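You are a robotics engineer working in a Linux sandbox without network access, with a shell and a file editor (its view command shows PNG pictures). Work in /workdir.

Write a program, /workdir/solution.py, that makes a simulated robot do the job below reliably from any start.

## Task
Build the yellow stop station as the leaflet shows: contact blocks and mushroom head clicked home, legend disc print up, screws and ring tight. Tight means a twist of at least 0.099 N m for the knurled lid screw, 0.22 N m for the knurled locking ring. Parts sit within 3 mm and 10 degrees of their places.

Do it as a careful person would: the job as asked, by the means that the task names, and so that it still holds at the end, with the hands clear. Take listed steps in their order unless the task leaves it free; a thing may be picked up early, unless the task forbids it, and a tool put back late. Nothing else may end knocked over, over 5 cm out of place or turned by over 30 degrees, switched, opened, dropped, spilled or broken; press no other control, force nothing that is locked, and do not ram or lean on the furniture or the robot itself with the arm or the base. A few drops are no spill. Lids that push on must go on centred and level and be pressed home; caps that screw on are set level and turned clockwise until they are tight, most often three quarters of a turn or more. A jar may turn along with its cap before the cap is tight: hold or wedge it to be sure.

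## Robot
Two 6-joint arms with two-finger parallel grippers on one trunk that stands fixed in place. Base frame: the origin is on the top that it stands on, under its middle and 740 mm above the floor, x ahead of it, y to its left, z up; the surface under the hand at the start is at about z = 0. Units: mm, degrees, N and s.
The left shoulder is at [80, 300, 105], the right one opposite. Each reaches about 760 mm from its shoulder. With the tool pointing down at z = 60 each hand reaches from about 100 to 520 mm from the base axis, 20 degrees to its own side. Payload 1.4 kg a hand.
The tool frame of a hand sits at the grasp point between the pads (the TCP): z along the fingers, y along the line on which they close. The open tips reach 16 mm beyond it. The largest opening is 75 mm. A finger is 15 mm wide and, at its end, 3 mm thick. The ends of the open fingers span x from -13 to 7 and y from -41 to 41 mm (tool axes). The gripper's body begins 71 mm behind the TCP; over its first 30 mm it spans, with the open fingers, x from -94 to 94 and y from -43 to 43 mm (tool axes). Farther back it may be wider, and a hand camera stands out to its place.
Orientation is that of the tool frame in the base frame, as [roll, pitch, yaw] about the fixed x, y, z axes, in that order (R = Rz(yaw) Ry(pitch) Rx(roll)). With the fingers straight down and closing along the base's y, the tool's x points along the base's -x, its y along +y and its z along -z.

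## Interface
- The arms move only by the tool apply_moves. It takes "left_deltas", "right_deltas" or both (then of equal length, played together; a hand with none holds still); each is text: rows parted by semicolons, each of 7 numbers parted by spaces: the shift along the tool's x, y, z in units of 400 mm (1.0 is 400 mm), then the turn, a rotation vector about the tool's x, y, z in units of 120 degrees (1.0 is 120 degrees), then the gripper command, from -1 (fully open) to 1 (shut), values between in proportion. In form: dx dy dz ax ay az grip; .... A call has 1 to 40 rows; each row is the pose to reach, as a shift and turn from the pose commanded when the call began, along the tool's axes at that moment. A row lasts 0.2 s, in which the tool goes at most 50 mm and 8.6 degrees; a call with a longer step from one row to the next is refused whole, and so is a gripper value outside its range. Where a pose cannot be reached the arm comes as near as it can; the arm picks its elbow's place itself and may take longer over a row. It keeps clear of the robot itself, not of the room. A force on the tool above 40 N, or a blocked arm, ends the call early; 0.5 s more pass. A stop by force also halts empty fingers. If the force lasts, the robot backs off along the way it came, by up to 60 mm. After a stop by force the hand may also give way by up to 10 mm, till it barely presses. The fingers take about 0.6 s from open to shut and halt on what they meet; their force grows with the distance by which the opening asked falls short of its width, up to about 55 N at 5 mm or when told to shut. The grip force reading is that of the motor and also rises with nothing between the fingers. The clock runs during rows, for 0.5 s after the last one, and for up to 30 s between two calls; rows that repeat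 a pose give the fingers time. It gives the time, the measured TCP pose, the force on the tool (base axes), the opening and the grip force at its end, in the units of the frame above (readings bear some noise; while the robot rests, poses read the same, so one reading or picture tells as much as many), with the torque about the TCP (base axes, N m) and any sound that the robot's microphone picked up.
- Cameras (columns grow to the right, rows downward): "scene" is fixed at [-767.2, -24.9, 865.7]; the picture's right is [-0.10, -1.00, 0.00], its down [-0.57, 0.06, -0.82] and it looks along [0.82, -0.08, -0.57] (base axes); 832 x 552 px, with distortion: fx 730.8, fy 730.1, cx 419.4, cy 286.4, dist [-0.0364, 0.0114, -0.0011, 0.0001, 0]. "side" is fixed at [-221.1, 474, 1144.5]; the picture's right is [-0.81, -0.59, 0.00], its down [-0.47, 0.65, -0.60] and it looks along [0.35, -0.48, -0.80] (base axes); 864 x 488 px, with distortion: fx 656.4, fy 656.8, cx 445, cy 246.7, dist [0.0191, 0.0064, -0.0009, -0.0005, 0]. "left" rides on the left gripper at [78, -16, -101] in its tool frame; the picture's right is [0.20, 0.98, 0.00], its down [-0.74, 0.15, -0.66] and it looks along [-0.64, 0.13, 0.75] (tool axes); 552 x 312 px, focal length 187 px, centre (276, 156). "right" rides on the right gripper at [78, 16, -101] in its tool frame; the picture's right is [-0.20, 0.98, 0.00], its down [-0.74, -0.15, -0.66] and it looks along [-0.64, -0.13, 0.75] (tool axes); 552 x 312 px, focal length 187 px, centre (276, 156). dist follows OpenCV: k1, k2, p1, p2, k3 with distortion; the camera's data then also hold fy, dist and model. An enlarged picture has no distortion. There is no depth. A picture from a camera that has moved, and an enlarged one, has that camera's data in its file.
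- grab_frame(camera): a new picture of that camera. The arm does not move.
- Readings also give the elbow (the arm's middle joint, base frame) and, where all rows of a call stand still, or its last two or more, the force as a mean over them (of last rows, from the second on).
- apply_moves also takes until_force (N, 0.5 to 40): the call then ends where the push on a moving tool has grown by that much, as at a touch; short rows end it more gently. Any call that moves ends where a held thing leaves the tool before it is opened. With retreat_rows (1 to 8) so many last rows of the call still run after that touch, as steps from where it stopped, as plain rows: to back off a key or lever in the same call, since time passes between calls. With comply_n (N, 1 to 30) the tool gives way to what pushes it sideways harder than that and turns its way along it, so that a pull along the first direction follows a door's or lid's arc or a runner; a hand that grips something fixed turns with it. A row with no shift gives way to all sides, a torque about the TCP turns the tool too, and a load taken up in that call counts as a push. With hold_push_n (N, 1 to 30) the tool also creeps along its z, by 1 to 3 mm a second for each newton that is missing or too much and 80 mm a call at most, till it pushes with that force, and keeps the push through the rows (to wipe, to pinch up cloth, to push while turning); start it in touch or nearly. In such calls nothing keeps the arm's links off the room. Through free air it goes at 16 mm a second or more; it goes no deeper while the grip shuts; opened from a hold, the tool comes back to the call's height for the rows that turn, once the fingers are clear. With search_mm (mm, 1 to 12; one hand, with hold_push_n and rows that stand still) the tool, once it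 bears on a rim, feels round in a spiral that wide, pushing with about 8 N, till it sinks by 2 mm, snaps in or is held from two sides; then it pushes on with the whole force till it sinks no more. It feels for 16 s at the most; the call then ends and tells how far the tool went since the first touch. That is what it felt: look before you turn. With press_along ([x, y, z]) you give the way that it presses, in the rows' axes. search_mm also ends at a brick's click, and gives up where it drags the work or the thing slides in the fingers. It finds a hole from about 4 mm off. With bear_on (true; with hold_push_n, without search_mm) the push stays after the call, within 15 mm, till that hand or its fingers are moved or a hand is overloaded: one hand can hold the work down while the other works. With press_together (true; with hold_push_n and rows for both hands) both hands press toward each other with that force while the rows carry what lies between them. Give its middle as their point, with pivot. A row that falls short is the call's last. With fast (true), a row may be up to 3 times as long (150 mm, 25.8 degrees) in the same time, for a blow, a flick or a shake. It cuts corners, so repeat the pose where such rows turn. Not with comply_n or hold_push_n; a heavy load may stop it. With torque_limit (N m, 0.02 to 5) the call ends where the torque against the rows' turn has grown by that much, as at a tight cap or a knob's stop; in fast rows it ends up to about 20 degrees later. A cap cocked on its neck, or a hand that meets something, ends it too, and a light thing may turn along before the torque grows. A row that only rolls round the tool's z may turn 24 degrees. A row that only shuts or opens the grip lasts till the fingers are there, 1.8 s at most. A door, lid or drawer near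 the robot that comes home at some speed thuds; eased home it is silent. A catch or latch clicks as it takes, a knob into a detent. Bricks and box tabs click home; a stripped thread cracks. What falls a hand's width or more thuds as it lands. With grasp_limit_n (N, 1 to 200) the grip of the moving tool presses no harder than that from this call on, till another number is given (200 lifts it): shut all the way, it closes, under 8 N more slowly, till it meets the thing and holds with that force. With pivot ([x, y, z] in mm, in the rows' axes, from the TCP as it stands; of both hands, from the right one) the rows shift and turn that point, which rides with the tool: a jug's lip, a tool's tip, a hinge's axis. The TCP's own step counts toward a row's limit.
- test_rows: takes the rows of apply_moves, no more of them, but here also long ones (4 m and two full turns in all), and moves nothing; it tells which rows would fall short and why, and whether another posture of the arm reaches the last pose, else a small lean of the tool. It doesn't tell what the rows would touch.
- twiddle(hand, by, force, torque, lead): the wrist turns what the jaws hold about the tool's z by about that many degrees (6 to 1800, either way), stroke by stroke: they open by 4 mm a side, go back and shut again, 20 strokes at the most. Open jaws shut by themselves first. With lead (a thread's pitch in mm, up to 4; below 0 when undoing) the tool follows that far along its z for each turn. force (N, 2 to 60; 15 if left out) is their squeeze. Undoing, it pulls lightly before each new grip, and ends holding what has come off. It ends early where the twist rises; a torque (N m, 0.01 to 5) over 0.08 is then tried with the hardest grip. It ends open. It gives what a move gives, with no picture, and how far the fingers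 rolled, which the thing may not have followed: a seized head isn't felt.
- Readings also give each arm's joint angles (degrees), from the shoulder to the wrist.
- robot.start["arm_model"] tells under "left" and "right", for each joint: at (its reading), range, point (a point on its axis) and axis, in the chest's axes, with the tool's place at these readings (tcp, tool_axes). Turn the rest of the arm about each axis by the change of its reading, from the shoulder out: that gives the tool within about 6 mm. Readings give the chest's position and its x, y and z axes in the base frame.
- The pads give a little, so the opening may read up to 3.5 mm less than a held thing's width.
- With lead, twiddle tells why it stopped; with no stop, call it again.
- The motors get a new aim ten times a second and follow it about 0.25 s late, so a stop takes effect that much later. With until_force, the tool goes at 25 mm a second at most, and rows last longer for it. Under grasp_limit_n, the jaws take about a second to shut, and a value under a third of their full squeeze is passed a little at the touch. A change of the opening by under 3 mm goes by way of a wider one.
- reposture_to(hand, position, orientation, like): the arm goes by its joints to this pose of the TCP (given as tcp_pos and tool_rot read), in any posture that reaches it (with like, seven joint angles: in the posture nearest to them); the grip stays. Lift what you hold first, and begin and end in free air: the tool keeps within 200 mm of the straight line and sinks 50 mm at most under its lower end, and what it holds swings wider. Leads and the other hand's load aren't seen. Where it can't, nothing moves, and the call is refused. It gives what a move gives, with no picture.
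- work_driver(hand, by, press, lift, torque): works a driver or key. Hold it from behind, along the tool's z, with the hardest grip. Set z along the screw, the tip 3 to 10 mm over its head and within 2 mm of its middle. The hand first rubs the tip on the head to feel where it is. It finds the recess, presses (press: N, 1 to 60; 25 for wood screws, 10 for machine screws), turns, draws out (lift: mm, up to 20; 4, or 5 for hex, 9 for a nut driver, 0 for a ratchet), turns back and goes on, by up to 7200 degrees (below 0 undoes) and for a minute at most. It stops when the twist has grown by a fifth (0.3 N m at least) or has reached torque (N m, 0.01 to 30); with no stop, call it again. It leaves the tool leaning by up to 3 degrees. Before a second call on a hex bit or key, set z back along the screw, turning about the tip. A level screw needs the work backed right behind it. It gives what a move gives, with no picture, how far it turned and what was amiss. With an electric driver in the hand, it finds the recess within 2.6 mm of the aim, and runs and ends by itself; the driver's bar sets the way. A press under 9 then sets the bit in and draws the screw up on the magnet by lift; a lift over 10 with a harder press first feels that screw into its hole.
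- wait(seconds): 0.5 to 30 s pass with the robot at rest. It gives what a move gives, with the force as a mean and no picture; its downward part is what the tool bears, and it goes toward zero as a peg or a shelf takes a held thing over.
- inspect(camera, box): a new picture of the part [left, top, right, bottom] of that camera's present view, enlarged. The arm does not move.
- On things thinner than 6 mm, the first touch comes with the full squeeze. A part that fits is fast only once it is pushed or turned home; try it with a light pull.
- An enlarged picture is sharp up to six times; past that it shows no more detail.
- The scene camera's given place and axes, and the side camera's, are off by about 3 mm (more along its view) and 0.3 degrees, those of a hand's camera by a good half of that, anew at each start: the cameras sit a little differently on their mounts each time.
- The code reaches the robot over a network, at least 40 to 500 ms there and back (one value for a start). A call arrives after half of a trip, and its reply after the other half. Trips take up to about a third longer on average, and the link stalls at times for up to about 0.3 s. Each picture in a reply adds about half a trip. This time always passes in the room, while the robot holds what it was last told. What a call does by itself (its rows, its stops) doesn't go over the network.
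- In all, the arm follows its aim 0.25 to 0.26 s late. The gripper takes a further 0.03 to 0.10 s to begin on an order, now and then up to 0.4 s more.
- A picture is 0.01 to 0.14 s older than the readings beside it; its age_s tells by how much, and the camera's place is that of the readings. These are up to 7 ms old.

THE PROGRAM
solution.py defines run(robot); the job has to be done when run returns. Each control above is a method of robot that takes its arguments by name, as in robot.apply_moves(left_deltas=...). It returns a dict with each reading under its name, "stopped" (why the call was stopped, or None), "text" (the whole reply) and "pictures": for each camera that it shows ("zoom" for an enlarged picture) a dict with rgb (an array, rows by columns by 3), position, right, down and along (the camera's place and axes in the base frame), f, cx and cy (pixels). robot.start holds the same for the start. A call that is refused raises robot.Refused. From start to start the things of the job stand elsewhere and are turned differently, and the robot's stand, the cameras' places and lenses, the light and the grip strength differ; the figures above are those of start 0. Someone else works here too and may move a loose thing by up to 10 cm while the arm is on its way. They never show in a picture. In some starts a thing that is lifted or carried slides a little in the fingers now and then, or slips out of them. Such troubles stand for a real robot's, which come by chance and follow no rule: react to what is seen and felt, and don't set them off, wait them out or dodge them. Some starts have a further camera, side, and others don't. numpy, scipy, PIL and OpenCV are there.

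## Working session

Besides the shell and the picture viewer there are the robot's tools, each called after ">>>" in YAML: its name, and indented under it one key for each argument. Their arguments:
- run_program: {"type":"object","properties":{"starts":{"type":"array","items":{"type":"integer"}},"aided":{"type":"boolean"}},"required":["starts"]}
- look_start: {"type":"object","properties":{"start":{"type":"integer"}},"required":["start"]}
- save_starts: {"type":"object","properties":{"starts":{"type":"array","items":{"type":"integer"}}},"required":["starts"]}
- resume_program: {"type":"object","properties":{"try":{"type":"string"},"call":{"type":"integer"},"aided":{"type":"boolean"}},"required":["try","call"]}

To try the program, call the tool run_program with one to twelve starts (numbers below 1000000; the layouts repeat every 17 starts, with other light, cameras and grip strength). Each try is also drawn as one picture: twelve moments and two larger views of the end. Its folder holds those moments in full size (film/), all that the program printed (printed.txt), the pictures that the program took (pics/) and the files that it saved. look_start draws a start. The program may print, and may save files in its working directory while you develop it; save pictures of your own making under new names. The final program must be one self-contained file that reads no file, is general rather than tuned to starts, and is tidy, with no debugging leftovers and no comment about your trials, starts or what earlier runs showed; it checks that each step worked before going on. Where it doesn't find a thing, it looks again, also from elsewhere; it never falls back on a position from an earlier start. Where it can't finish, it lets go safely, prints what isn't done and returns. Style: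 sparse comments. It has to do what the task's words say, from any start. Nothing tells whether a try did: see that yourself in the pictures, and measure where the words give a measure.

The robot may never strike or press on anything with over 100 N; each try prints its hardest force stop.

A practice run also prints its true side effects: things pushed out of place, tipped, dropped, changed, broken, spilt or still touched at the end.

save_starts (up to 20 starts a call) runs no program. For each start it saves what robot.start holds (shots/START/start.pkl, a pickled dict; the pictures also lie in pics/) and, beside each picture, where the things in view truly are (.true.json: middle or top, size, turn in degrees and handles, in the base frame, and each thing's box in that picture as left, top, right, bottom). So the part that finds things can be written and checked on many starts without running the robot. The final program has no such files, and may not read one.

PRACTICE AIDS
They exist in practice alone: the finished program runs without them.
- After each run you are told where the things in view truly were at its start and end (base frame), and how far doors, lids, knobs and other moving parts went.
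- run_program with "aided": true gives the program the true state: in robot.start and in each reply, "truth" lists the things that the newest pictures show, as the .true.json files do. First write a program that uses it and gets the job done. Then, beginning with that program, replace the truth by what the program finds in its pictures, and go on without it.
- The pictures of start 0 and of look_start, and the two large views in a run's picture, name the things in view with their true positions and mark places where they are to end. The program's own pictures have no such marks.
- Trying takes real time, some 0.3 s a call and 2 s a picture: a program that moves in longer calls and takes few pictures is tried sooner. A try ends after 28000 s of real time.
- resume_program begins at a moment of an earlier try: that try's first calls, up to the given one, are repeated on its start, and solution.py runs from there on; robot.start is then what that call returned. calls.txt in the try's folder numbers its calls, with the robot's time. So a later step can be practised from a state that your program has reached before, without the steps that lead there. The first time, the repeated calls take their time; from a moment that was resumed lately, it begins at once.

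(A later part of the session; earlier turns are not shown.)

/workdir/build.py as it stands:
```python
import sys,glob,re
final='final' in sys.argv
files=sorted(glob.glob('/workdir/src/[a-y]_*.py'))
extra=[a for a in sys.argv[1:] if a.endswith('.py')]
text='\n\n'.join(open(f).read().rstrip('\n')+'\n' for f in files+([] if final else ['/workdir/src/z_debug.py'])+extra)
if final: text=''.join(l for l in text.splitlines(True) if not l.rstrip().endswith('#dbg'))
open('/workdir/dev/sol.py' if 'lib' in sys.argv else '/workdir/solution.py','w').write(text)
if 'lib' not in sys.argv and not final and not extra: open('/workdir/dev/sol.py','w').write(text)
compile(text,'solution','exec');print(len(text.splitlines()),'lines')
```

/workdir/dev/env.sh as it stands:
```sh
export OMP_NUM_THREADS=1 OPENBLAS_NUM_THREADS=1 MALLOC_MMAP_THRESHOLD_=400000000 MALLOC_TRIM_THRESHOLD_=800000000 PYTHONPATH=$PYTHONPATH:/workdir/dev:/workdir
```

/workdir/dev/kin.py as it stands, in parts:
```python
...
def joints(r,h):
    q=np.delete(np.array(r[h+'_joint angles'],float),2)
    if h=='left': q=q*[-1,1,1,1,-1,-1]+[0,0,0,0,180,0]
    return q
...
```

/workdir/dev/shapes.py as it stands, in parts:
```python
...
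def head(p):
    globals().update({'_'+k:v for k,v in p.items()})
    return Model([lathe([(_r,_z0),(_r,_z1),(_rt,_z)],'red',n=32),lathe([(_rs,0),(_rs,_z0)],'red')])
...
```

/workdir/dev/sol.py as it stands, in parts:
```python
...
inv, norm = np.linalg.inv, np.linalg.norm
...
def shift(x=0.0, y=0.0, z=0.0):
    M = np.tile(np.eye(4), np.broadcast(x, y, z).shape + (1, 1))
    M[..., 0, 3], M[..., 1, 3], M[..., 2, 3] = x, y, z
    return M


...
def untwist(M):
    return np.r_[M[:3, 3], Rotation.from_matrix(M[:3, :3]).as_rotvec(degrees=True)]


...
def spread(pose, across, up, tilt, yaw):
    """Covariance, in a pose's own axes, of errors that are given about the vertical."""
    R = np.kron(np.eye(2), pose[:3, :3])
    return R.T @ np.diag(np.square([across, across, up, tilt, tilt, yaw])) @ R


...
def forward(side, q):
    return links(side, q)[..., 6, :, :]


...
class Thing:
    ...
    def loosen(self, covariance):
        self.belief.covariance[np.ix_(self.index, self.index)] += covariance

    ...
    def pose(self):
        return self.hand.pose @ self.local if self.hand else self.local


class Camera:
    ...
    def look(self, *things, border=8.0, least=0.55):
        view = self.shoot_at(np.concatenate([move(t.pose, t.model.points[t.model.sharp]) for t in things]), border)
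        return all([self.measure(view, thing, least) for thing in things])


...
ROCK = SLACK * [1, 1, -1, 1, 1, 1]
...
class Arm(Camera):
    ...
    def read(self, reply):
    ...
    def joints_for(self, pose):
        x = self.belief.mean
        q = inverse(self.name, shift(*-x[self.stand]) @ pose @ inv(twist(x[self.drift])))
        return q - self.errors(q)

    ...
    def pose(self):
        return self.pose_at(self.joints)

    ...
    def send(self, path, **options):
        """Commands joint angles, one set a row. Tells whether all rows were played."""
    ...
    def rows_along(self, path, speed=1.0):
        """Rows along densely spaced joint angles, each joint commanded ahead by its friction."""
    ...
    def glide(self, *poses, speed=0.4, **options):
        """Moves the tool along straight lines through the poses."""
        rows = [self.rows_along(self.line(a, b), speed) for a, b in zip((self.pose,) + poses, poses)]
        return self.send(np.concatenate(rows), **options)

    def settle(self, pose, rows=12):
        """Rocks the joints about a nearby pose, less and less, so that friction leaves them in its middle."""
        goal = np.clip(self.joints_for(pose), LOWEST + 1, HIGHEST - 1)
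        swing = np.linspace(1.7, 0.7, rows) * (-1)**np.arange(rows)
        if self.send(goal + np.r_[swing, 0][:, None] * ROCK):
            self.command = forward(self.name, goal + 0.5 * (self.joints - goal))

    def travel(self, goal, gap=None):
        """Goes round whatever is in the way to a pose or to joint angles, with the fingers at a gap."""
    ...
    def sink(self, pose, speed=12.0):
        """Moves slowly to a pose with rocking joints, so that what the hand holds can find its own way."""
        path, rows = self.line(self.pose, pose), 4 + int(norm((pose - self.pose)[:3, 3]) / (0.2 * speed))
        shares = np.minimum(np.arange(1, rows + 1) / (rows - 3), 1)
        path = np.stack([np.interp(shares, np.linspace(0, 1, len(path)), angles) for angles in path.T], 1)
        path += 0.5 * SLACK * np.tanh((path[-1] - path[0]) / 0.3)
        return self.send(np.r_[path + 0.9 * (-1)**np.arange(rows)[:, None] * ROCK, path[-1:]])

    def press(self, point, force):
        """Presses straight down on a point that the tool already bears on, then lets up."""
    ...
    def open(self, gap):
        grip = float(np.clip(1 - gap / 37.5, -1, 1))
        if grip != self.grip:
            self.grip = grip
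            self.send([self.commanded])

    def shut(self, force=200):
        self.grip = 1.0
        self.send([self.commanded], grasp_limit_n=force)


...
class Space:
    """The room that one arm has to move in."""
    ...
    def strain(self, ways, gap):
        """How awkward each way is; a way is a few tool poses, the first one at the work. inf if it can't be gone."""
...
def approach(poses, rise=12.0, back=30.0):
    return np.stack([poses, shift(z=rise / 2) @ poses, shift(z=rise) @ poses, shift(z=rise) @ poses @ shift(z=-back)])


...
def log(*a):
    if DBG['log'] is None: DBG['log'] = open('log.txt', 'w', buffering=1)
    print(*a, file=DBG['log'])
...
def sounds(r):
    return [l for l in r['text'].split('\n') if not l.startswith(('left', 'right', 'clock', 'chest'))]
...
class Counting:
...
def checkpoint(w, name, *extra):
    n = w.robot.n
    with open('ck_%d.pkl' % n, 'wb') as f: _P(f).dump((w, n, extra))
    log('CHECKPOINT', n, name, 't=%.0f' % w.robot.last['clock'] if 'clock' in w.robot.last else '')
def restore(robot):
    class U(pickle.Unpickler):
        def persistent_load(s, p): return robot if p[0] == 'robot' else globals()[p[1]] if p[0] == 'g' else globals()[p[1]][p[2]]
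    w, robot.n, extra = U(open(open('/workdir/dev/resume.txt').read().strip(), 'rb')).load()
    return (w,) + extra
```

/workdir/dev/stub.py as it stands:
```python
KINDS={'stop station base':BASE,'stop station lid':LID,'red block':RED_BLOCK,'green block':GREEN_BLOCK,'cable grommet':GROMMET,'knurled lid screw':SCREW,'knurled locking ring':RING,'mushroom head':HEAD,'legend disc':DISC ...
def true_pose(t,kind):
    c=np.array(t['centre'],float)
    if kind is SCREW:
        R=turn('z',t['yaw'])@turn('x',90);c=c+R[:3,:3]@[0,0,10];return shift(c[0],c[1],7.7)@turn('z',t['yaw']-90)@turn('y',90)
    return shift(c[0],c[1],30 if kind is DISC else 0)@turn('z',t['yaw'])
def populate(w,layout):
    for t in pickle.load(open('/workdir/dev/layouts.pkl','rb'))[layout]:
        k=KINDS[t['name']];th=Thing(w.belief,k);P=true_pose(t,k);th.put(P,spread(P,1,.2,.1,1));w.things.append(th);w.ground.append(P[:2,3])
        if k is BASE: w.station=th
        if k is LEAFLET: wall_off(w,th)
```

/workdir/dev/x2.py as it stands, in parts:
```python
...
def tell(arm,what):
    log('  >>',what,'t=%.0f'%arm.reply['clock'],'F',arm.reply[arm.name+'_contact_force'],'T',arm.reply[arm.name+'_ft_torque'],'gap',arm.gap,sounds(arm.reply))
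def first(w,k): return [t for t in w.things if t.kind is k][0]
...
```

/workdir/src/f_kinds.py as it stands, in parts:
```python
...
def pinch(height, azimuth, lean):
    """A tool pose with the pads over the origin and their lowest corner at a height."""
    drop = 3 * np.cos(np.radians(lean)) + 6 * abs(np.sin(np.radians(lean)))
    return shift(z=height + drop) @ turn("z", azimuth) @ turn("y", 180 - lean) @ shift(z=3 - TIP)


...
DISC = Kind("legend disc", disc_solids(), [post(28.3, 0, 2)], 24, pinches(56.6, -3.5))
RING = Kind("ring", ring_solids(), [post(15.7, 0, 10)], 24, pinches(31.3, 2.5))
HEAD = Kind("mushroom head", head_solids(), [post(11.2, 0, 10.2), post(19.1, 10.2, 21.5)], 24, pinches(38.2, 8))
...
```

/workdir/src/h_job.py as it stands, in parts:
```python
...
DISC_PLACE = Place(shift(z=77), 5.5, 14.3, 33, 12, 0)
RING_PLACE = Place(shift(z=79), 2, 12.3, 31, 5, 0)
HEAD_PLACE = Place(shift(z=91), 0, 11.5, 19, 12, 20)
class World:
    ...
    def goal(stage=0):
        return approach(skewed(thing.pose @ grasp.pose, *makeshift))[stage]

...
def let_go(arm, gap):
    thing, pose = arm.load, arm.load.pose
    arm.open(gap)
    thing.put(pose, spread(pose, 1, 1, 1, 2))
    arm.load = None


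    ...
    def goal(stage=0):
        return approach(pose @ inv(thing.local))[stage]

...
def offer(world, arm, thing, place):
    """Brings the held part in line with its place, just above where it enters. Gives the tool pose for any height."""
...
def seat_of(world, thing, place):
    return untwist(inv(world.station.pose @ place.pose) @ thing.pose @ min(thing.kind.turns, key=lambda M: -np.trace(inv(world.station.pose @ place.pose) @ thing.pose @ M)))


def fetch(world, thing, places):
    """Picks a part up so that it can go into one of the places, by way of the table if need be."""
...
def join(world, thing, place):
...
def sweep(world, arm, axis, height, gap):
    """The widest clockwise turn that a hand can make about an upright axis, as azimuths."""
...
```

View /tmp/a.png

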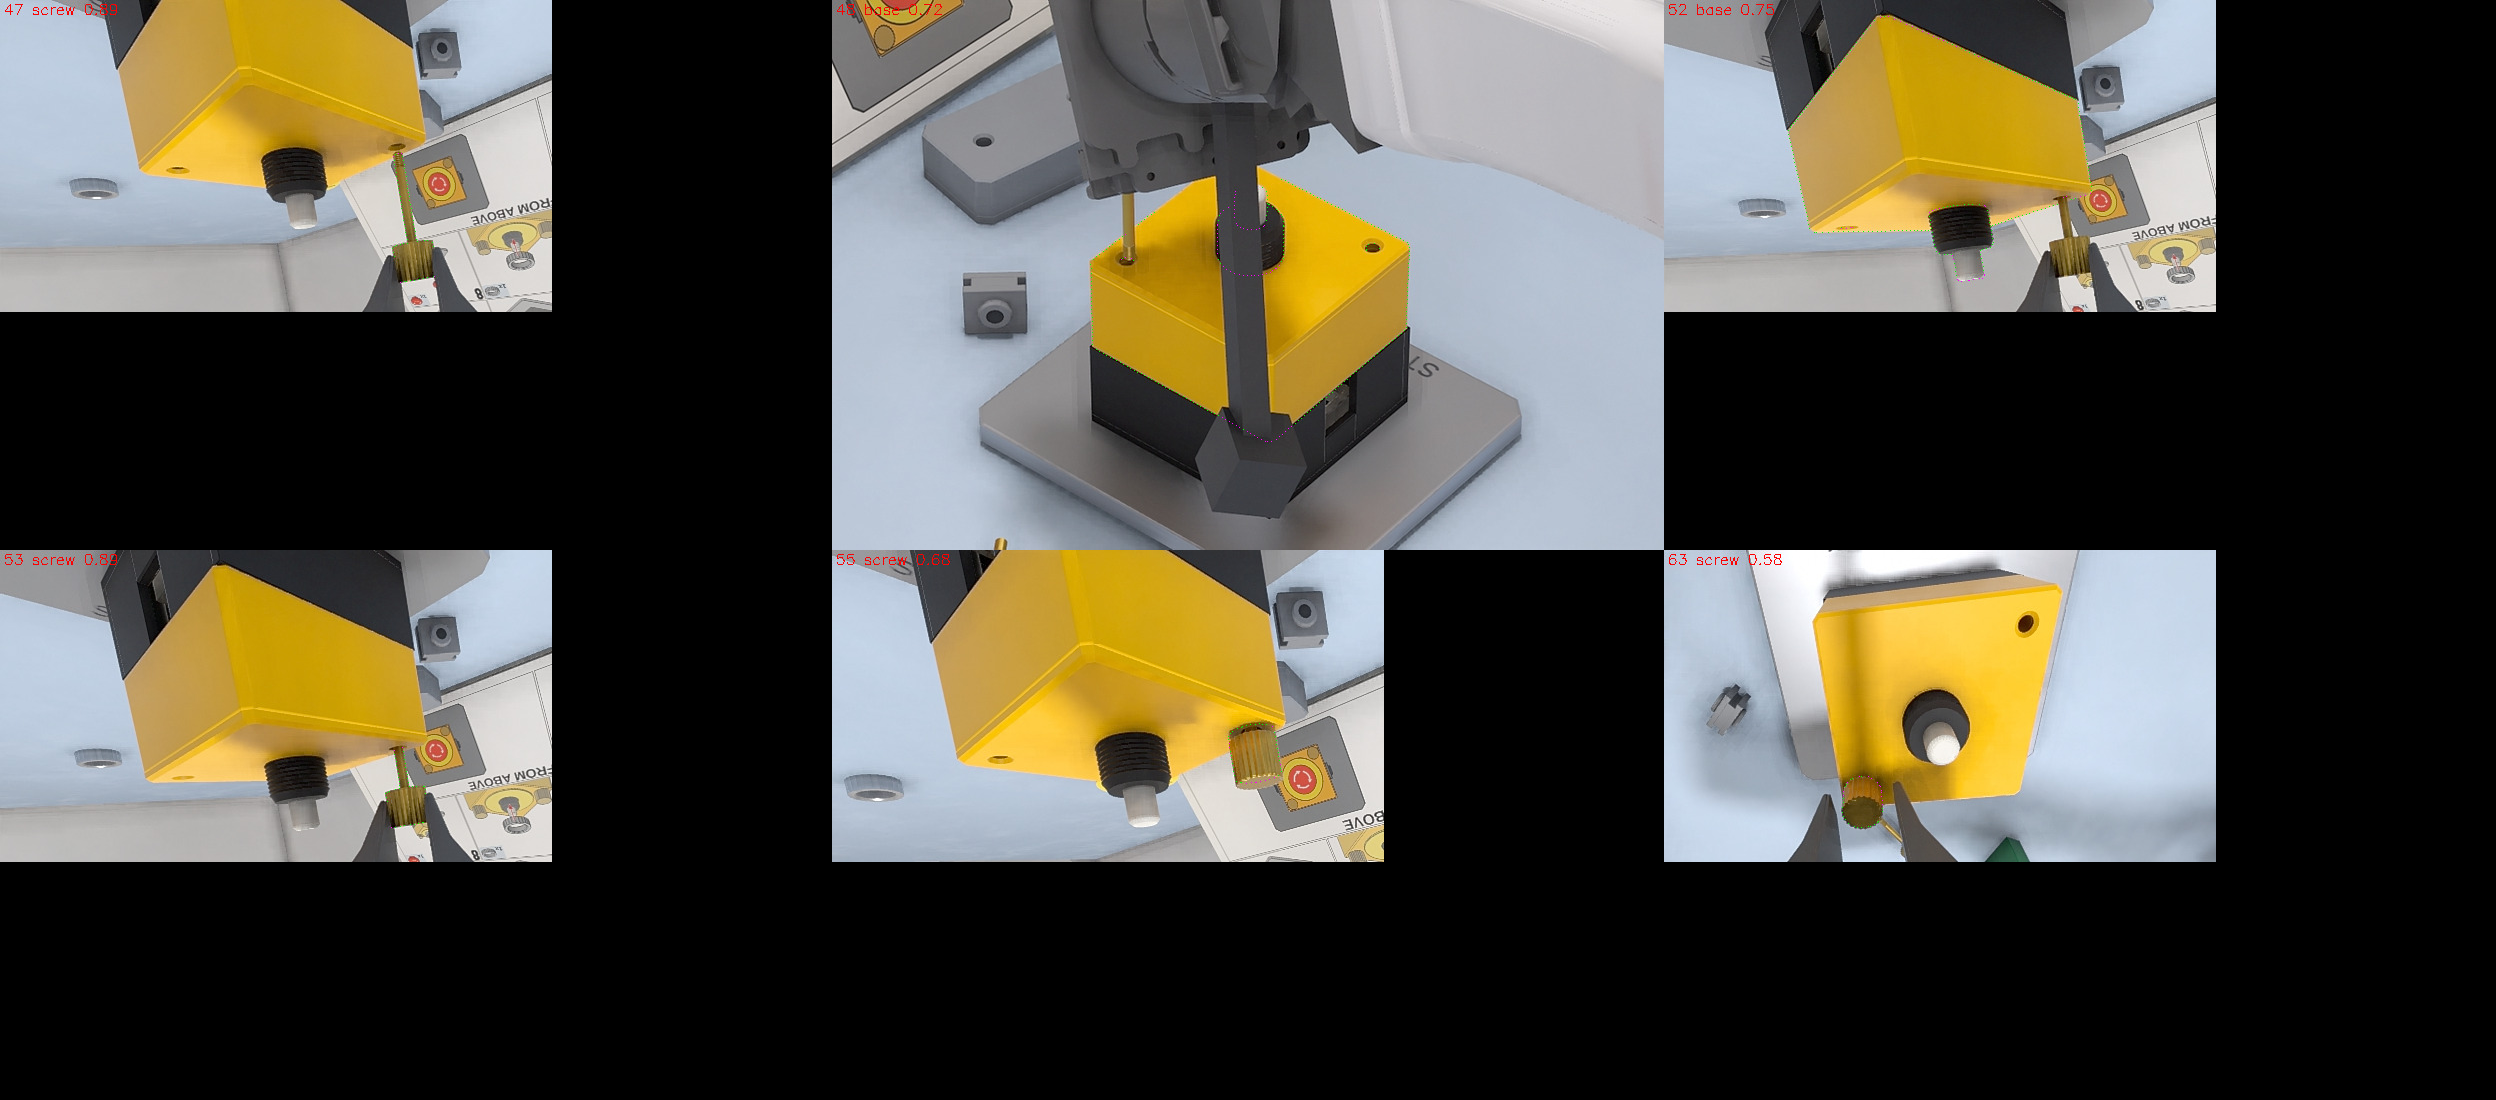

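```bash
cd /workdir && . dev/env.sh && echo /workdir/runs/015_start3/ck_75.pkl > dev/resume.txt && cat > dev/x3.py <<'EOF'
exec(open('/workdir/dev/x2.py').read())
def run(robot):
    robot=Counting(robot);w,arm,th,pl=restore(robot)
    log([t for t in robot.start['truth'] if 'screw' in t['name']])
    tools = w.station.pose @ shift(z=50) @ pl.pose @ th.kind.turns @ inv(th.local)
    P=tools[Space(w, arm).strain(tools[None], arm.gap + 5).argmin()]
    arm.travel(P);q0=arm.joints_for(P);rng=np.random.default_rng(0)
    def rep(n,q): 
        log(n,arm.joints-q,'lag',(arm.commanded-arm.joints)/ROCK,(forward('right',arm.joints)-forward('right',q))[:3,3])
    for k in range(4):
        q=q0+rng.normal(size=6)*.5
        arm.send(q+np.r_[np.linspace(1.7,.7,12)*(-1)**np.arange(12),0][:,None]*ROCK);rep('A',q)
    for k in range(4):
        q=q0+rng.normal(size=6)*.5
        arm.send(q+np.r_[np.linspace(2.2,.9,20)*(-1)**np.arange(20),0][:,None]*ROCK);rep('B',q)
    for k in range(5):
        q=q0+rng.normal(size=6)*.5
        arm.send(q+np.array([-2,-2.5,-1,0,.2,.4,.5,.6])[:,None]*ROCK);rep('C0',q)
        for i in range(2):
            e=np.maximum((q-arm.joints)/ROCK,0)*ROCK
            arm.send(arm.commanded+np.array([.4,.7,1])[:,None]*e);rep('C%d'%(i+1),q)
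EOF
python3 build.py dev/x3.py
```

```text
1257 lines
```

>>> resume_program:
  try: "015_start3"
  call: 75
  aided: true

```text
start 3: the program ran to its end; ended at 193 s after 25 calls; force stops 0; side effects: sb screw0 is still touched; picture: runs/016_start3/film.png
truly, at the start (base frame, mm): stop station base middle [380.0, -214.0, 24.0], turned 47.0 degrees; cable grommet middle [440.0, -133.0, 10.0], turned -3.0 degrees; cable grommet middle [239.0, -36.0, 10.0], turned 127.0 degrees; stop station lid middle [459.0, -444.0, 30.0], turned 30.0 degrees; legend disc middle [576.0, -224.0, 31.0], turned -57.0 degrees; contact block middle [323.0, 17.0, 22.0], turned -90.0 degrees; contact block middle [230.0, -163.0, 22.0], turned 19.0 degrees; contact block middle [291.0, -38.0, 22.0], turned 157.0 degrees; knurled lid screw middle [443.0, -54.0, 8.0], turned 10.0 degrees; knurled lid screw middle [303.0, -128.0, 8.0], turned -99.0 degrees; knurled locking ring middle [608.0, -407.0, 5.0], turned 108.0 degrees; mushroom head middle [70.0, -77.0, 11.0], turned -7.0 degrees; screw holder middle [551.0, -186.0, 18.0], turned -57.0 degrees; stop station leaflet middle [563.0, 18.0, 133.0], turned -46.0 degrees
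truly, at the end (base frame, mm): stop station base middle [380.0, -214.0, 24.0], turned 47.0 degrees; cable grommet middle [440.0, -133.0, 10.0], turned -3.0 degrees; cable grommet middle [239.0, -36.0, 10.0], turned 127.0 degrees; stop station lid middle [380.0, -214.0, 73.0], turned 47.0 degrees; legend disc middle [576.0, -224.0, 31.0], turned -57.0 degrees; contact block middle [323.0, 17.0, 22.0], turned -90.0 degrees; contact block middle [230.0, -163.0, 22.0], turned 19.0 degrees; contact block middle [291.0, -38.0, 22.0], turned 157.0 degrees; knurled lid screw middle [376.0, -172.0, 111.0], turned 95.0 degrees; knurled lid screw middle [303.0, -128.0, 8.0], turned -99.0 degrees; knurled locking ring middle [608.0, -407.0, 5.0], turned 108.0 degrees; mushroom head middle [70.0, -77.0, 11.0], turned -7.0 degrees; screw holder middle [551.0, -186.0, 18.0], turned -57.0 degrees; stop station leaflet middle [563.0, 18.0, 133.0], turned -46.0 degrees
```

```bash
cd /workdir && cat runs/016*/log.txt | cut -c1-700; cat runs/016*/printed.txt | tail -5
```

```text
[{'name': 'knurled lid screw', 'centre': [230.0, 84.0, 40.0], 'size': [16.0, 16.0, 48.0], 'yaw': -91.0, 'tilt': 90, 'foot_top_z': [30.0, 49.0]}, {'name': 'knurled lid screw', 'centre': [303.0, -128.0, 8.0], 'size': [16.0, 16.0, 48.0], 'yaw': -99.0, 'tilt': 90, 'foot_top_z': [0.0, 16.0]}, {'name': 'screw holder', 'centre': [551.0, -186.0, 18.0], 'size': [160.0, 40.0, 35.0], 'yaw': -57.0, 'tilt': 0, 'foot_top_z': [0.0, 35.0]}]
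A [ 0.15 -0.01  0.14  0.2   0.25  0.16] lag [-0.44  0.01  0.22 -0.42 -0.52 -0.37] [-1.12 -0.21 -1.51]
A [0.14 0.05 0.23 0.17 0.3  0.06] lag [-0.44 -0.1   0.37 -0.37 -0.62 -0.14] [-1.24 -0.49 -2.44]
A [ 0.06 -0.09  0.31  0.11 -0.05  0.05] lag [-0.18  0.19  0.49 -0.23  0.11 -0.12] [-1.56 -0.02 -2.06]
A [0.23 0.12 0.01 0.37 0.24 0.03] lag [-0.69 -0.23  0.02 -0.79 -0.5  -0.08] [-1.32  0.14 -1.78]
B [0.14 0.29 0.06 0.18 0.37 0.13] lag [-0.43 -0.58  0.09 -0.38 -0.77 -0.3 ] [-0.47 -0.36 -2.54]
B [0.21 0.21 0.02 0.15 0.23 0.02] lag [-0.65 -0.42  0.03 -0.32 -0.48 -0.05] [-0.59  0.39 -1.71]
B [0.29 0.06 0.29 0.17 0.43 0.15] lag [-0.89 -0.12  0.47 -0.37 -0.91 -0.35] [-1.67 -0.1  -2.88]
B [-0.04  0.29  0.08  0.02 -0.04 -0.01] lag [ 0.12 -0.58  0.14 -0.04  0.08  0.03] [-0.15 -0.21 -2.26]
C0 [ 0.05  0.17  0.37  0.08  0.12 -0.01] lag [0.45 0.27 1.19 0.42 0.34 0.62] [-1.39 -0.68 -3.8 ]
C1 [ 0.11  0.44 -0.33  0.41  0.18  0.02] lag [ 0.25 -0.28  0.66 -0.26  0.22  0.56] [ 0.11  0.22 -1.2 ]
C2 [ 0.13  0.47 -0.37  0.42  0.19  0.03] lag [ 0.21 -0.34  0.6  -0.29  0.2   0.54] [ 0.21  0.32 -1.1 ]
C0 [ 0.13 -0.08  0.59 -0.23  0.15  0.03] lag [0.21 0.77 1.56 1.09 0.28 0.54] [-1.53 -0.26 -3.16]
C1 [ 0.13  0.2  -0.33  0.41  0.23  0.09] lag [0.21 0.38 1.03 0.22 0.12 0.39] [-0.03  0.14  0.14]
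C2 [ 0.15  0.16 -0.26  0.29  0.25  0.09] lag [0.15 0.46 1.13 0.49 0.07 0.39] [0.07 0.24 0.24]
C0 [-0.   -0.09  0.47  0.14 -0.1   0.14] lag [0.61 0.78 1.35 0.3  0.81 0.27] [-2.16 -0.48 -3.32]
C1 [ 0.41  0.17 -0.25  0.43  0.46  0.31] lag [-0.62  0.44  0.95 -0.32 -0.16 -0.13] [-0.76  1.02 -0.32]
C2 [ 0.4   0.19 -0.28  0.45  0.45  0.3 ] lag [-0.59  0.4   0.89 -0.35 -0.14 -0.11] [-0.66  1.02 -0.22]
C0 [-0.38 -0.01  0.53  0.02 -0.48 -0.14] lag [1.74 0.63 1.45 0.56 1.6  0.94] [-1.51 -1.63 -3.83]
C1 [ 0.51  0.36 -0.58  0.51  0.65  0.36] lag [ 0.21 -0.1   0.52 -0.48  0.25  0.09] [0.19 1.57 0.77]
C2 [ 0.53  0.33 -0.51  0.38  0.67  0.36] lag [ 0.14 -0.03  0.62 -0.2   0.2   0.09] [0.29 1.67 0.87]
C0 [-0.06 -0.02  0.53 -0.06 -0.14 -0.13] lag [0.77 0.65 1.46 0.72 0.89 0.91] [-1.66 -0.72 -3.61]
C1 [-0.01  0.11 -0.09  0.21 -0.09  0.17] lag [0.81 0.42 1.32 0.27 1.07 0.5 ] [-0.36  0.18 -0.61]
C2 [ 0.07  0.09 -0.09  0.27  0.22  0.1 ] lag [0.61 0.47 1.32 0.15 0.62 0.67] [-0.36 -0.32 -0.61]
```

```bash
cd /workdir && . dev/env.sh && echo /workdir/runs/015_start3/ck_103.pkl > dev/resume.txt && cat > dev/x3.py <<'EOF'
exec(open('/workdir/dev/x2.py').read())
def tr(arm,th):
    r=arm.world.robot.grab_frame(camera=arm.name)
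    return [(t['centre'],t['yaw']) for t in r['truth'] if (th.kind.name[-4:] in t['name'] and t['centre'][2]>50) or 'base' in t['name']]
def x_fast(w,arm,th,pl,grip_at,width,force,n,steps):
    h=lambda:seat_of(w,th,pl)[2]
    az=sweep(w,arm,w.station.pose@pl.pose,grip_at+h(),width+8);log('sweep',az[0],az[-1])
    tool=lambda a,up=0:w.station.pose@pl.pose@pinch(grip_at+up,a,0)
    if not arm.load:
        arm.travel(tool(az[0],h()+15),width+9);arm.look(w.station);arm.glide(tool(az[0],h()))
    for k in range(n):
        up=1;arm.shut(force)
        path=arm.joints_for(np.array([tool(a,up-2) for a in az]));arm.send(arm.rows_along(path,3.4),fast=True)
        tell(arm,'stroke');lag=arm.commanded-arm.joints;log('   lag',lag,tr(arm,th))
        if arm.load: let_go(arm,width+9)
        arm.open(width+9);back=arm.joints_for(np.array([tool(a,up) for a in az[::-1]]));arm.send(arm.rows_along(back,3.4),fast=True)
        log('   back',untwist(inv(tool(az[0],up))@arm.pose))
        if lag[5]>1.0: break
    arm.settle(tool(az[0],0),6);arm.shut();a=az[0]
    for da in steps:
        path=arm.joints_for(np.array([tool(b,0) for b in np.linspace(a,a-da,4)]));a-=da;arm.send(path[1:])
        log('  a %.0f'%(a-az[0]),'roll %.2f lag %.2f'%(arm.joints[5],(arm.commanded-arm.joints)[5]),'T',arm.reply[arm.name+'_ft_torque'],tr(arm,th),sounds(arm.reply))
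    arm.open(width+9);arm.glide(shift(z=30)@arm.pose)
def run(robot):
    robot=Counting(robot);w,arm,th,pl=restore(robot)
    x_fast(w,arm,th,pl,4,15.4,12,9,[2]*12+[4]*8+[10]*8)
EOF
python3 build.py dev/x3.py
```

```text
1262 lines
```

>>> resume_program:
  try: "015_start3"
  call: 103
  aided: true

```text
start 3: the program crashed; ended at 273 s after 49 calls; force stops 0; side effects: none; picture: runs/017_start3/film.png
truly, at the start (base frame, mm): stop station base middle [380.0, -214.0, 24.0], turned 47.0 degrees; cable grommet middle [440.0, -133.0, 10.0], turned -3.0 degrees; cable grommet middle [239.0, -36.0, 10.0], turned 127.0 degrees; stop station lid middle [459.0, -444.0, 30.0], turned 30.0 degrees; legend disc middle [576.0, -224.0, 31.0], turned -57.0 degrees; contact block middle [323.0, 17.0, 22.0], turned -90.0 degrees; contact block middle [230.0, -163.0, 22.0], turned 19.0 degrees; contact block middle [291.0, -38.0, 22.0], turned 157.0 degrees; knurled lid screw middle [443.0, -54.0, 8.0], turned 10.0 degrees; knurled lid screw middle [303.0, -128.0, 8.0], turned -99.0 degrees; knurled locking ring middle [608.0, -407.0, 5.0], turned 108.0 degrees; mushroom head middle [70.0, -77.0, 11.0], turned -7.0 degrees; screw holder middle [551.0, -186.0, 18.0], turned -57.0 degrees; stop station leaflet middle [563.0, 18.0, 133.0], turned -46.0 degrees
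truly, at the end (base frame, mm): stop station base middle [380.0, -214.0, 24.0], turned 47.0 degrees; cable grommet middle [440.0, -133.0, 10.0], turned -3.0 degrees; cable grommet middle [239.0, -36.0, 10.0], turned 127.0 degrees; stop station lid middle [380.0, -214.0, 73.0], turned 47.0 degrees; legend disc middle [576.0, -224.0, 31.0], turned -57.0 degrees; contact block middle [323.0, 17.0, 22.0], turned -90.0 degrees; contact block middle [230.0, -163.0, 22.0], turned 19.0 degrees; contact block middle [291.0, -38.0, 22.0], turned 157.0 degrees; knurled lid screw middle [379.0, -175.0, 67.0], turned 81.0 degrees; knurled lid screw middle [303.0, -128.0, 8.0], turned -99.0 degrees; knurled locking ring middle [608.0, -407.0, 5.0], turned 108.0 degrees; mushroom head middle [70.0, -77.0, 11.0], turned -7.0 degrees; screw holder middle [551.0, -186.0, 18.0], turned -57.0 degrees; stop station leaflet middle [563.0, 18.0, 133.0], turned -46.0 degrees
Traceback (most recent call last):
  File "solution.py", line 1262, in run
    x_fast(w,arm,th,pl,4,15.4,12,9,[2]*12+[4]*8+[10]*8)
    ~~~~~~^^^^^^^^^^^^^^^^^^^^^^^^^^^^^^^^^^^^^^^^^^^^^
  File "solution.py", line 1252, in x_fast
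    arm.open(width+9);back=arm.joints_for(np.array([tool(a,up) for a in az[::-1]]));arm.send(arm.rows_along(back,3.4),fast=True)
                                                                                    ~~~~~~~~^^^^^^^^^^^^^^^^^^^^^^^^^^^^^^^^^^^^
  File "solution.py", line 639, in send
    self.read(self.world.robot.apply_moves(**{self.name + "_deltas": text}, **options))
              ~~~~~~~~~~~~~~~~~~~~~~~~~~~~^^^^^^^^^^^^^^^^^^^^^^^^^^^^^^^^^^^^^^^^^^^^
  File "solution.py", line 1215, in g
    s.n += 1; s.last = f(**a); return s.last
                       ~^^^^^
Refused: row 1 steps farther than a row can; nothing moved
```

```bash
cd /workdir && cat runs/017*/log.txt | cut -c1-220; cat runs/017*/printed.txt | tail -5
```

```text
sweep 96.0 -147.0
  fit001 right base ok s=0.88 z=1.9 len=409 [ 1.39  0.61 -1.04  0.16 -0.12  0.15]
  >> stroke t=191 F [2.7, -0.9, 2.3] T [0.01, -0.1, 0.05] gap 15.0 []
   lag [ 0.25 -0.56  1.27 -0.62  0.02  0.49] [([380.0, -214.0, 24.0], 47.0), ([379.0, -175.0, 70.0], -149.0)]
   back [ 0.2  -1.81 -1.66  0.33  0.16  0.15]
  >> stroke t=201 F [6.6, -0.2, 3.7] T [-0.05, 0.18, 0.06] gap 15.1 []
   lag [ 0.34 -0.26  1.02 -0.57 -0.12  0.69] [([380.0, -214.0, 24.0], 47.0), ([379.0, -175.0, 69.0], -32.0)]
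   back [-0.02 -1.14 -0.05  0.23  0.05  0.05]
  >> stroke t=211 F [3.2, -0.5, 1.1] T [-0.02, -0.12, 0.09] gap 15.1 []
   lag [ 0.42 -0.24  0.74 -0.31 -0.12  0.67] [([380.0, -214.0, 24.0], 47.0), ([379.0, -175.0, 69.0], 87.0)]
   back [-0.12 -1.06 -1.97  0.33  0.15 -0.05]
  >> stroke t=221 F [6.1, 1.0, 2.6] T [-0.08, 0.12, 0.05] gap 14.9 []
   lag [ 0.43 -0.1   0.9  -0.56 -0.03  0.48] [([380.0, -214.0, 24.0], 47.0), ([379.0, -175.0, 68.0], -155.0)]
   back [ 0.   -1.41 -1.86  0.23  0.16  0.15]
  >> stroke t=232 F [4.6, -0.4, 4.3] T [-0.02, 0.11, 0.09] gap 14.8 []
   lag [ 0.39  0.06  0.73 -0.36 -0.11  0.33] [([380.0, -214.0, 24.0], 47.0), ([379.0, -175.0, 68.0], -39.0)]
   back [ 0.61 -2.11 -0.96  0.42  0.16 -0.04]
  >> stroke t=242 F [1.0, -2.0, 2.4] T [-0.03, -0.07, 0.1] gap 15.1 []
   lag [ 0.37 -0.31  0.95 -0.54 -0.3   0.82] [([380.0, -214.0, 24.0], 47.0), ([379.0, -175.0, 67.0], 91.0)]
   back [ 1.1  -2.61 -0.77  0.43  0.36  0.16]
  >> stroke t=252 F [5.0, -0.8, 2.7] T [-0.03, 0.06, 0.08] gap 15.0 []
   lag [ 0.24 -0.12  0.68 -0.03  0.17  0.79] [([380.0, -214.0, 24.0], 47.0), ([379.0, -175.0, 67.0], 82.0)]
   back [-0.31 -2.19 -0.76  0.34  0.16  0.15]
  >> stroke t=262 F [7.4, 0.5, 1.6] T [-0.07, 0.12, 0.14] gap 15.0 []
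   lag [ 0.04 -0.16  0.73  0.14  0.31  0.58] [([380.0, -214.0, 24.0], 47.0), ([379.0, -175.0, 67.0], 81.0)]
   back [-0.89 -1.62 -0.64  0.33 -0.05 -0.05]
  STOP right 271.6 stopped in row 10 (right hand): the held thing left the tool; the commanded pose is now the measured one [] [-1.5, -0.9, -1.9]
  >> stroke t=272 F [-1.5, -0.9, -1.9] T [-0.02, -0.06, -0.06] gap 0.0 ['stopped in row 10 (right hand): the held thing left the tool; the commanded pose is now the measured one']
   lag [-0.  0.  0.  0.  0. -0.] [([380.0, -214.0, 24.0], 47.0), ([379.0, -175.0, 67.0], 81.0)]
           ~~~~~~~~~~~~^^
Refused: row 1 steps farther than a row can; nothing moved
```

```bash
cd /workdir && . dev/env.sh && sed -i 's/arm.send(arm.rows_along(path,3.4),fast=True)/ok=arm.send(arm.rows_along(path,3.4),fast=True,torque_limit=0.1)/; s/for a in az\[::-1\]\]/for a in az[:max(1,abs(path[:,5]-arm.joints[5]).argmin())+1][::-1]]/; s/if lag\[5\]>1.0: break/if not ok: break/; s/4,15.4,12,9/4,15.4,28,8/' dev/x3.py && python3 build.py dev/x3.py
```

```text
1262 lines
```

>>> resume_program:
  try: "015_start3"
  call: 103
  aided: true

```text
start 3: the program ran to its end; ended at 302 s after 94 calls; force stops 0; side effects: none; picture: runs/018_start3/film.png
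truly, at the start (base frame, mm): stop station base middle [380.0, -214.0, 24.0], turned 47.0 degrees; cable grommet middle [440.0, -133.0, 10.0], turned -3.0 degrees; cable grommet middle [239.0, -36.0, 10.0], turned 127.0 degrees; stop station lid middle [459.0, -444.0, 30.0], turned 30.0 degrees; legend disc middle [576.0, -224.0, 31.0], turned -57.0 degrees; contact block middle [323.0, 17.0, 22.0], turned -90.0 degrees; contact block middle [230.0, -163.0, 22.0], turned 19.0 degrees; contact block middle [291.0, -38.0, 22.0], turned 157.0 degrees; knurled lid screw middle [443.0, -54.0, 8.0], turned 10.0 degrees; knurled lid screw middle [303.0, -128.0, 8.0], turned -99.0 degrees; knurled locking ring middle [608.0, -407.0, 5.0], turned 108.0 degrees; mushroom head middle [70.0, -77.0, 11.0], turned -7.0 degrees; screw holder middle [551.0, -186.0, 18.0], turned -57.0 degrees; stop station leaflet middle [563.0, 18.0, 133.0], turned -46.0 degrees
truly, at the end (base frame, mm): stop station base middle [372.0, -225.0, 24.0], turned 32.0 degrees; cable grommet middle [440.0, -133.0, 10.0], turned -3.0 degrees; cable grommet middle [239.0, -36.0, 10.0], turned 127.0 degrees; stop station lid middle [372.0, -225.0, 73.0], turned 33.0 degrees; legend disc middle [576.0, -224.0, 31.0], turned -57.0 degrees; contact block middle [323.0, 17.0, 22.0], turned -90.0 degrees; contact block middle [230.0, -163.0, 22.0], turned 19.0 degrees; contact block middle [291.0, -38.0, 22.0], turned 157.0 degrees; knurled lid screw middle [381.0, -187.0, 67.0], turned 32.0 degrees; knurled lid screw middle [303.0, -128.0, 8.0], turned -99.0 degrees; knurled locking ring middle [608.0, -407.0, 5.0], turned 108.0 degrees; mushroom head middle [70.0, -77.0, 11.0], turned -7.0 degrees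; screw holder middle [551.0, -186.0, 18.0], turned -57.0 degrees; stop station leaflet middle [563.0, 18.0, 133.0], turned -46.0 degrees
```

```bash
cd /workdir && cat runs/018*/log.txt | sed 's/(\[380.0, -214.0, 24.0\], 47.0), //' | cut -c1-260; cat runs/018*/printed.txt | tail -5
```

```text
sweep 96.0 -147.0
  fit001 right base ok s=0.85 z=2.1 len=413 [ 1.47  0.5  -1.21  0.16 -0.13  0.14]
  >> stroke t=192 F [0.2, -1.0, 3.0] T [-0.01, -0.02, 0.07] gap 14.8 []
   lag [ 0.27 -0.15  1.14 -0.61 -0.11  0.3 ] [([379.0, -175.0, 70.0], -150.0)]
   back [-0.46 -2.07 -1.43  0.34  0.16  0.25]
  >> stroke t=205 F [3.9, -1.0, 2.1] T [-0.08, 0.01, 0.06] gap 15.3 []
   lag [ 0.21 -0.37  1.16 -0.75 -0.49  0.57] [([379.0, -175.0, 69.0], -33.0)]
   back [-0.05 -1.38 -0.45  0.33  0.26  0.15]
  >> stroke t=216 F [1.2, 0.7, 0.3] T [-0.1, 0.09, 0.04] gap 14.9 []
   lag [ 0.24 -0.25  0.8  -0.4  -0.44  0.69] [([379.0, -175.0, 69.0], 84.0)]
   back [ 0.62 -1.1  -2.04  0.32  0.16  0.15]
  >> stroke t=228 F [6.1, 1.1, 2.9] T [-0.05, 0.19, 0.04] gap 14.8 []
   lag [ 0.34 -0.28  1.23 -0.89 -0.18  0.5 ] [([379.0, -175.0, 68.0], -158.0)]
   back [ 0.08 -1.84 -1.72  0.22  0.06  0.04]
  >> stroke t=239 F [3.4, -0.4, 3.6] T [-0.07, 0.13, 0.04] gap 14.8 []
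   lag [ 0.39  0.16  0.51 -0.12 -0.06  0.44] [([379.0, -175.0, 68.0], -42.0)]
   back [-0.92 -1.86 -1.14  0.43  0.16  0.15]
  STOP right 251.2 stopped in row 15 (right hand): the torque grew by the amount asked; the commanded pose is now the measured one [] [-2.4, -0.8, -0.3]
  >> stroke t=251 F [-2.4, -0.8, -0.3] T [0.05, 0.06, -0.07] gap 14.5 ['stopped in row 15 (right hand): the torque grew by the amount asked; the commanded pose is now the measured one']
   lag [0. 0. 0. 0. 0. 0.] [([379.0, -175.0, 67.0], 77.0)]
   back [ 0.57 -0.57  1.71 -0.01 -0.15 -0.66]
  a -2 roll -115.43 lag 2.02 T [-0.15, 0.11, 0.14] [([379.0, -175.0, 67.0], 77.0)] []
  a -4 roll -113.27 lag 1.96 T [-0.21, 0.15, 0.21] [([379.0, -175.0, 67.0], 75.0)] []
  a -6 roll -111.22 lag 2.01 T [-0.23, 0.15, 0.2] [([379.0, -175.0, 67.0], 73.0)] []
  a -8 roll -109.52 lag 2.40 T [-0.25, 0.16, 0.24] [([379.0, -175.0, 67.0], 72.0)] []
  a -10 roll -107.29 lag 2.25 T [-0.18, 0.19, 0.22] [([380.0, -214.0, 24.0], 46.0), ([379.0, -175.0, 67.0], 70.0)] []
  a -12 roll -105.07 lag 2.09 T [-0.09, 0.03, 0.21] [([380.0, -214.0, 24.0], 46.0), ([379.0, -175.0, 67.0], 68.0)] []
  a -14 roll -103.54 lag 2.62 T [-0.17, 0.11, 0.21] [([380.0, -214.0, 24.0], 46.0), ([379.0, -175.0, 67.0], 67.0)] []
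  a -16 roll -101.36 lag 2.48 T [-0.1, 0.1, 0.24] [([380.0, -214.0, 24.0], 46.0), ([379.0, -175.0, 67.0], 65.0)] []
  a -18 roll -99.70 lag 2.86 T [-0.16, 0.13, 0.29] [([380.0, -214.0, 24.0], 46.0), ([379.0, -175.0, 67.0], 64.0)] []
  a -20 roll -97.73 lag 2.92 T [-0.16, 0.24, 0.37] [([380.0, -214.0, 24.0], 46.0), ([379.0, -175.0, 67.0], 62.0)] []
  a -22 roll -95.77 lag 2.98 T [-0.16, 0.19, 0.35] [([380.0, -214.0, 24.0], 46.0), ([379.0, -175.0, 67.0], 61.0)] []
  a -24 roll -93.92 lag 3.14 T [-0.17, 0.27, 0.31] [([380.0, -214.0, 24.0], 46.0), ([379.0, -175.0, 67.0], 60.0)] []
  a -28 roll -89.48 lag 2.69 T [0.03, 0.01, 0.24] [([380.0, -214.0, 24.0], 46.0), ([379.0, -175.0, 67.0], 59.0)] []
  a -32 roll -85.85 lag 3.02 T [-0.13, 0.33, 0.38] [([380.0, -214.0, 24.0], 46.0), ([379.0, -175.0, 67.0], 58.0)] []
  a -36 roll -82.26 lag 3.35 T [-0.03, 0.18, 0.5] [([380.0, -214.0, 24.0], 46.0), ([379.0, -175.0, 67.0], 56.0)] []
  a -40 roll -78.28 lag 3.27 T [-0.14, 0.28, 0.35] [([380.0, -215.0, 24.0], 45.0), ([380.0, -176.0, 67.0], 53.0)] []
  a -44 roll -74.89 lag 3.73 T [-0.12, 0.34, 0.4] [([380.0, -216.0, 24.0], 44.0), ([381.0, -177.0, 67.0], 51.0)] []
  a -48 roll -70.36 lag 3.03 T [0.04, 0.48, 0.27] [([379.0, -220.0, 24.0], 42.0), ([382.0, -181.0, 67.0], 47.0)] []
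  a -52 roll -67.18 lag 3.66 T [-0.05, 0.48, 0.32] [([379.0, -221.0, 24.0], 41.0), ([383.0, -183.0, 67.0], 44.0)] []
  a -56 roll -63.48 lag 3.73 T [-0.08, 0.46, 0.34] [([379.0, -225.0, 24.0], 38.0), ([384.0, -186.0, 68.0], 40.0)] []
  a -66 roll -54.85 lag 4.42 T [-0.09, 0.4, 0.47] [([378.0, -228.0, 24.0], 35.0), ([386.0, -190.0, 67.0], 37.0)] []
  a -76 roll -45.53 lag 4.28 T [-0.14, 0.46, 0.36] [([378.0, -229.0, 24.0], 34.0), ([386.0, -191.0, 67.0], 36.0)] []
  a -86 roll -36.77 lag 4.60 T [-0.02, 0.37, 0.56] [([376.0, -233.0, 25.0], 31.0), ([386.0, -195.0, 68.0], 32.0)] []
  a -96 roll -28.13 lag 4.94 T [-0.09, 0.13, 0.46] [([373.0, -238.0, 26.0], 25.0), ([386.0, -199.0, 69.0], 25.0)] []
  a -106 roll -17.69 lag 3.43 T [0.1, 0.28, 0.28] [([370.0, -235.0, 26.0], 24.0), ([384.0, -197.0, 69.0], 24.0)] []
  a -116 roll -7.89 lag 2.52 T [0.15, 0.21, 0.2] [([371.0, -232.0, 25.0], 26.0), ([384.0, -194.0, 68.0], 26.0)] []
  a -126 roll 2.49 lag 1.00 T [-0.06, 0.0, 0.08] [([372.0, -225.0, 24.0], 32.0), ([381.0, -187.0, 67.0], 32.0)] []
  STOP right 299.4 stopped in row 1 (right hand): the held thing left the tool; the commanded pose is now the measured one [] [0.2, -0.6, 0.0]
  a -136 roll 2.44 lag 0.00 T [-0.01, -0.07, 0.03] [([372.0, -225.0, 24.0], 32.0), ([381.0, -187.0, 67.0], 32.0)] ['stopped in row 1 (right hand): the held thing left the tool; the commanded pose is now the measured one']
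```

```bash
cd /workdir && . dev/env.sh
echo /workdir/runs/015_start3/ck_42.pkl > dev/resume.txt && cat > dev/x4.py <<'EOF'
exec(open('/workdir/dev/x3.py').read())
def x_drop(w,kind,pl):
    th=first(w,kind);arm,pl=fetch(w,th,[pl]);checkpoint(w,'holding',arm,th,pl);goal=offer(w,arm,th,pl)
    arm.sink(goal(pl.release));tell(arm,'sunk');log('  seat',seat_of(w,th,pl));arm.look(w.station,th);log('  seat',seat_of(w,th,pl),tr(arm,th))
    if pl.force:
        for f in (10,20,30):
            heard=arm.press(th.pose[:3,3],f);arm.look(w.station,th);log('  seat',seat_of(w,th,pl),tr(arm,th))
            if 'heard' in heard: break
    let_go(arm,arm.gap+8);arm.glide(*approach(arm.pose)[2:]);th.loosen(spread(th.pose,0,4,0,0));arm.look(w.station,th);log('  seat',seat_of(w,th,pl),tr(arm,th));tell(arm,'done')
    return arm,th,pl
def run(robot):
    robot=Counting(robot);w,=restore(robot)
    arm,th,pl=x_drop(w,DISC,DISC_PLACE);join(w,th,pl);checkpoint(w,'disc')
    arm,th,pl=x_drop(w,RING,RING_PLACE);checkpoint(w,'ring',arm,th,pl)
    x_fast(w,arm,th,pl,3,31.3,28,8,[2]*10);th.loosen(spread(th.pose,0,4,0,0));arm.look(w.station,th);log('  seat',seat_of(w,th,pl));join(w,th,pl);checkpoint(w,'ring tight')
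    arm,th,pl=x_drop(w,HEAD,HEAD_PLACE)
EOF
python3 build.py dev/x4.py
```

```text
1252 lines
```

>>> resume_program:
  try: "015_start3"
  call: 42
  aided: true

```text
start 3: the program crashed; ended at 87 s after 13 calls; force stops 0; side effects: sb legend is still touched; picture: runs/019_start3/film.png
truly, at the start (base frame, mm): stop station base middle [380.0, -214.0, 24.0], turned 47.0 degrees; cable grommet middle [440.0, -133.0, 10.0], turned -3.0 degrees; cable grommet middle [239.0, -36.0, 10.0], turned 127.0 degrees; stop station lid middle [459.0, -444.0, 30.0], turned 30.0 degrees; legend disc middle [576.0, -224.0, 31.0], turned -57.0 degrees; contact block middle [323.0, 17.0, 22.0], turned -90.0 degrees; contact block middle [230.0, -163.0, 22.0], turned 19.0 degrees; contact block middle [291.0, -38.0, 22.0], turned 157.0 degrees; knurled lid screw middle [443.0, -54.0, 8.0], turned 10.0 degrees; knurled lid screw middle [303.0, -128.0, 8.0], turned -99.0 degrees; knurled locking ring middle [608.0, -407.0, 5.0], turned 108.0 degrees; mushroom head middle [70.0, -77.0, 11.0], turned -7.0 degrees; screw holder middle [551.0, -186.0, 18.0], turned -57.0 degrees; stop station leaflet middle [563.0, 18.0, 133.0], turned -46.0 degrees
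truly, at the end (base frame, mm): stop station base middle [380.0, -214.0, 24.0], turned 47.0 degrees; cable grommet middle [440.0, -133.0, 10.0], turned -3.0 degrees; cable grommet middle [239.0, -36.0, 10.0], turned 127.0 degrees; stop station lid middle [380.0, -214.0, 73.0], turned 47.0 degrees; legend disc middle [567.0, -226.0, 63.0], turned -57.0 degrees; contact block middle [323.0, 17.0, 22.0], turned -90.0 degrees; contact block middle [230.0, -163.0, 22.0], turned 19.0 degrees; contact block middle [291.0, -38.0, 22.0], turned 157.0 degrees; knurled lid screw middle [443.0, -54.0, 8.0], turned 10.0 degrees; knurled lid screw middle [303.0, -128.0, 8.0], turned -99.0 degrees; knurled locking ring middle [608.0, -407.0, 5.0], turned 108.0 degrees; mushroom head middle [70.0, -77.0, 11.0], turned -7.0 degrees; screw holder middle [551.0, -186.0, 18.0], turned -57.0 degrees; stop station leaflet middle [563.0, 18.0, 133.0], turned -46.0 degrees
Traceback (most recent call last):
  File "solution.py", line 1249, in run
    arm,th,pl=x_drop(w,DISC,DISC_PLACE);join(w,th,pl);checkpoint(w,'disc')
              ~~~~~~^^^^^^^^^^^^^^^^^^^
  File "solution.py", line 1239, in x_drop
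    th=first(w,kind);arm,pl=fetch(w,th,[pl]);checkpoint(w,'holding',arm,th,pl);goal=offer(w,arm,th,pl)
                                                                                    ~~~~~^^^^^^^^^^^^^
  File "solution.py", line 1114, in offer
    raise Trouble(f"the {thing.kind.name} can't be put in as it is held")
<run_path>.Trouble: the legend disc can't be put in as it is held
```

```bash
cd /workdir && grep -v ' ok s=0.[789]' runs/019*/log.txt | sed 's/(\[3[78].\.0, -214.0, 24.0\], 47.0), //' | cut -c1-200; cat runs/019*/printed.txt | tail -5
```

```text
  plan legend disc right total 4.4 direct lean 22 w 56.6 0.0 None tilt 0.00
  at grasp [ 1.24  0.47  3.66 -0.06  0.36  0.14]
  at grasp [1.77 0.26 3.87 0.14 0.46 0.14]
  shut 54.8 56.6 50.6
CHECKPOINT 55 holding 
    th=first(w,kind);arm,pl=fetch(w,th,[pl]);checkpoint(w,'holding',arm,th,pl);goal=offer(w,arm,th,pl)
                                                                                    ~~~~~^^^^^^^^^^^^^
  File "solution.py", line 1114, in offer
    raise Trouble(f"the {thing.kind.name} can't be put in as it is held")
<run_path>.Trouble: the legend disc can't be put in as it is held
```

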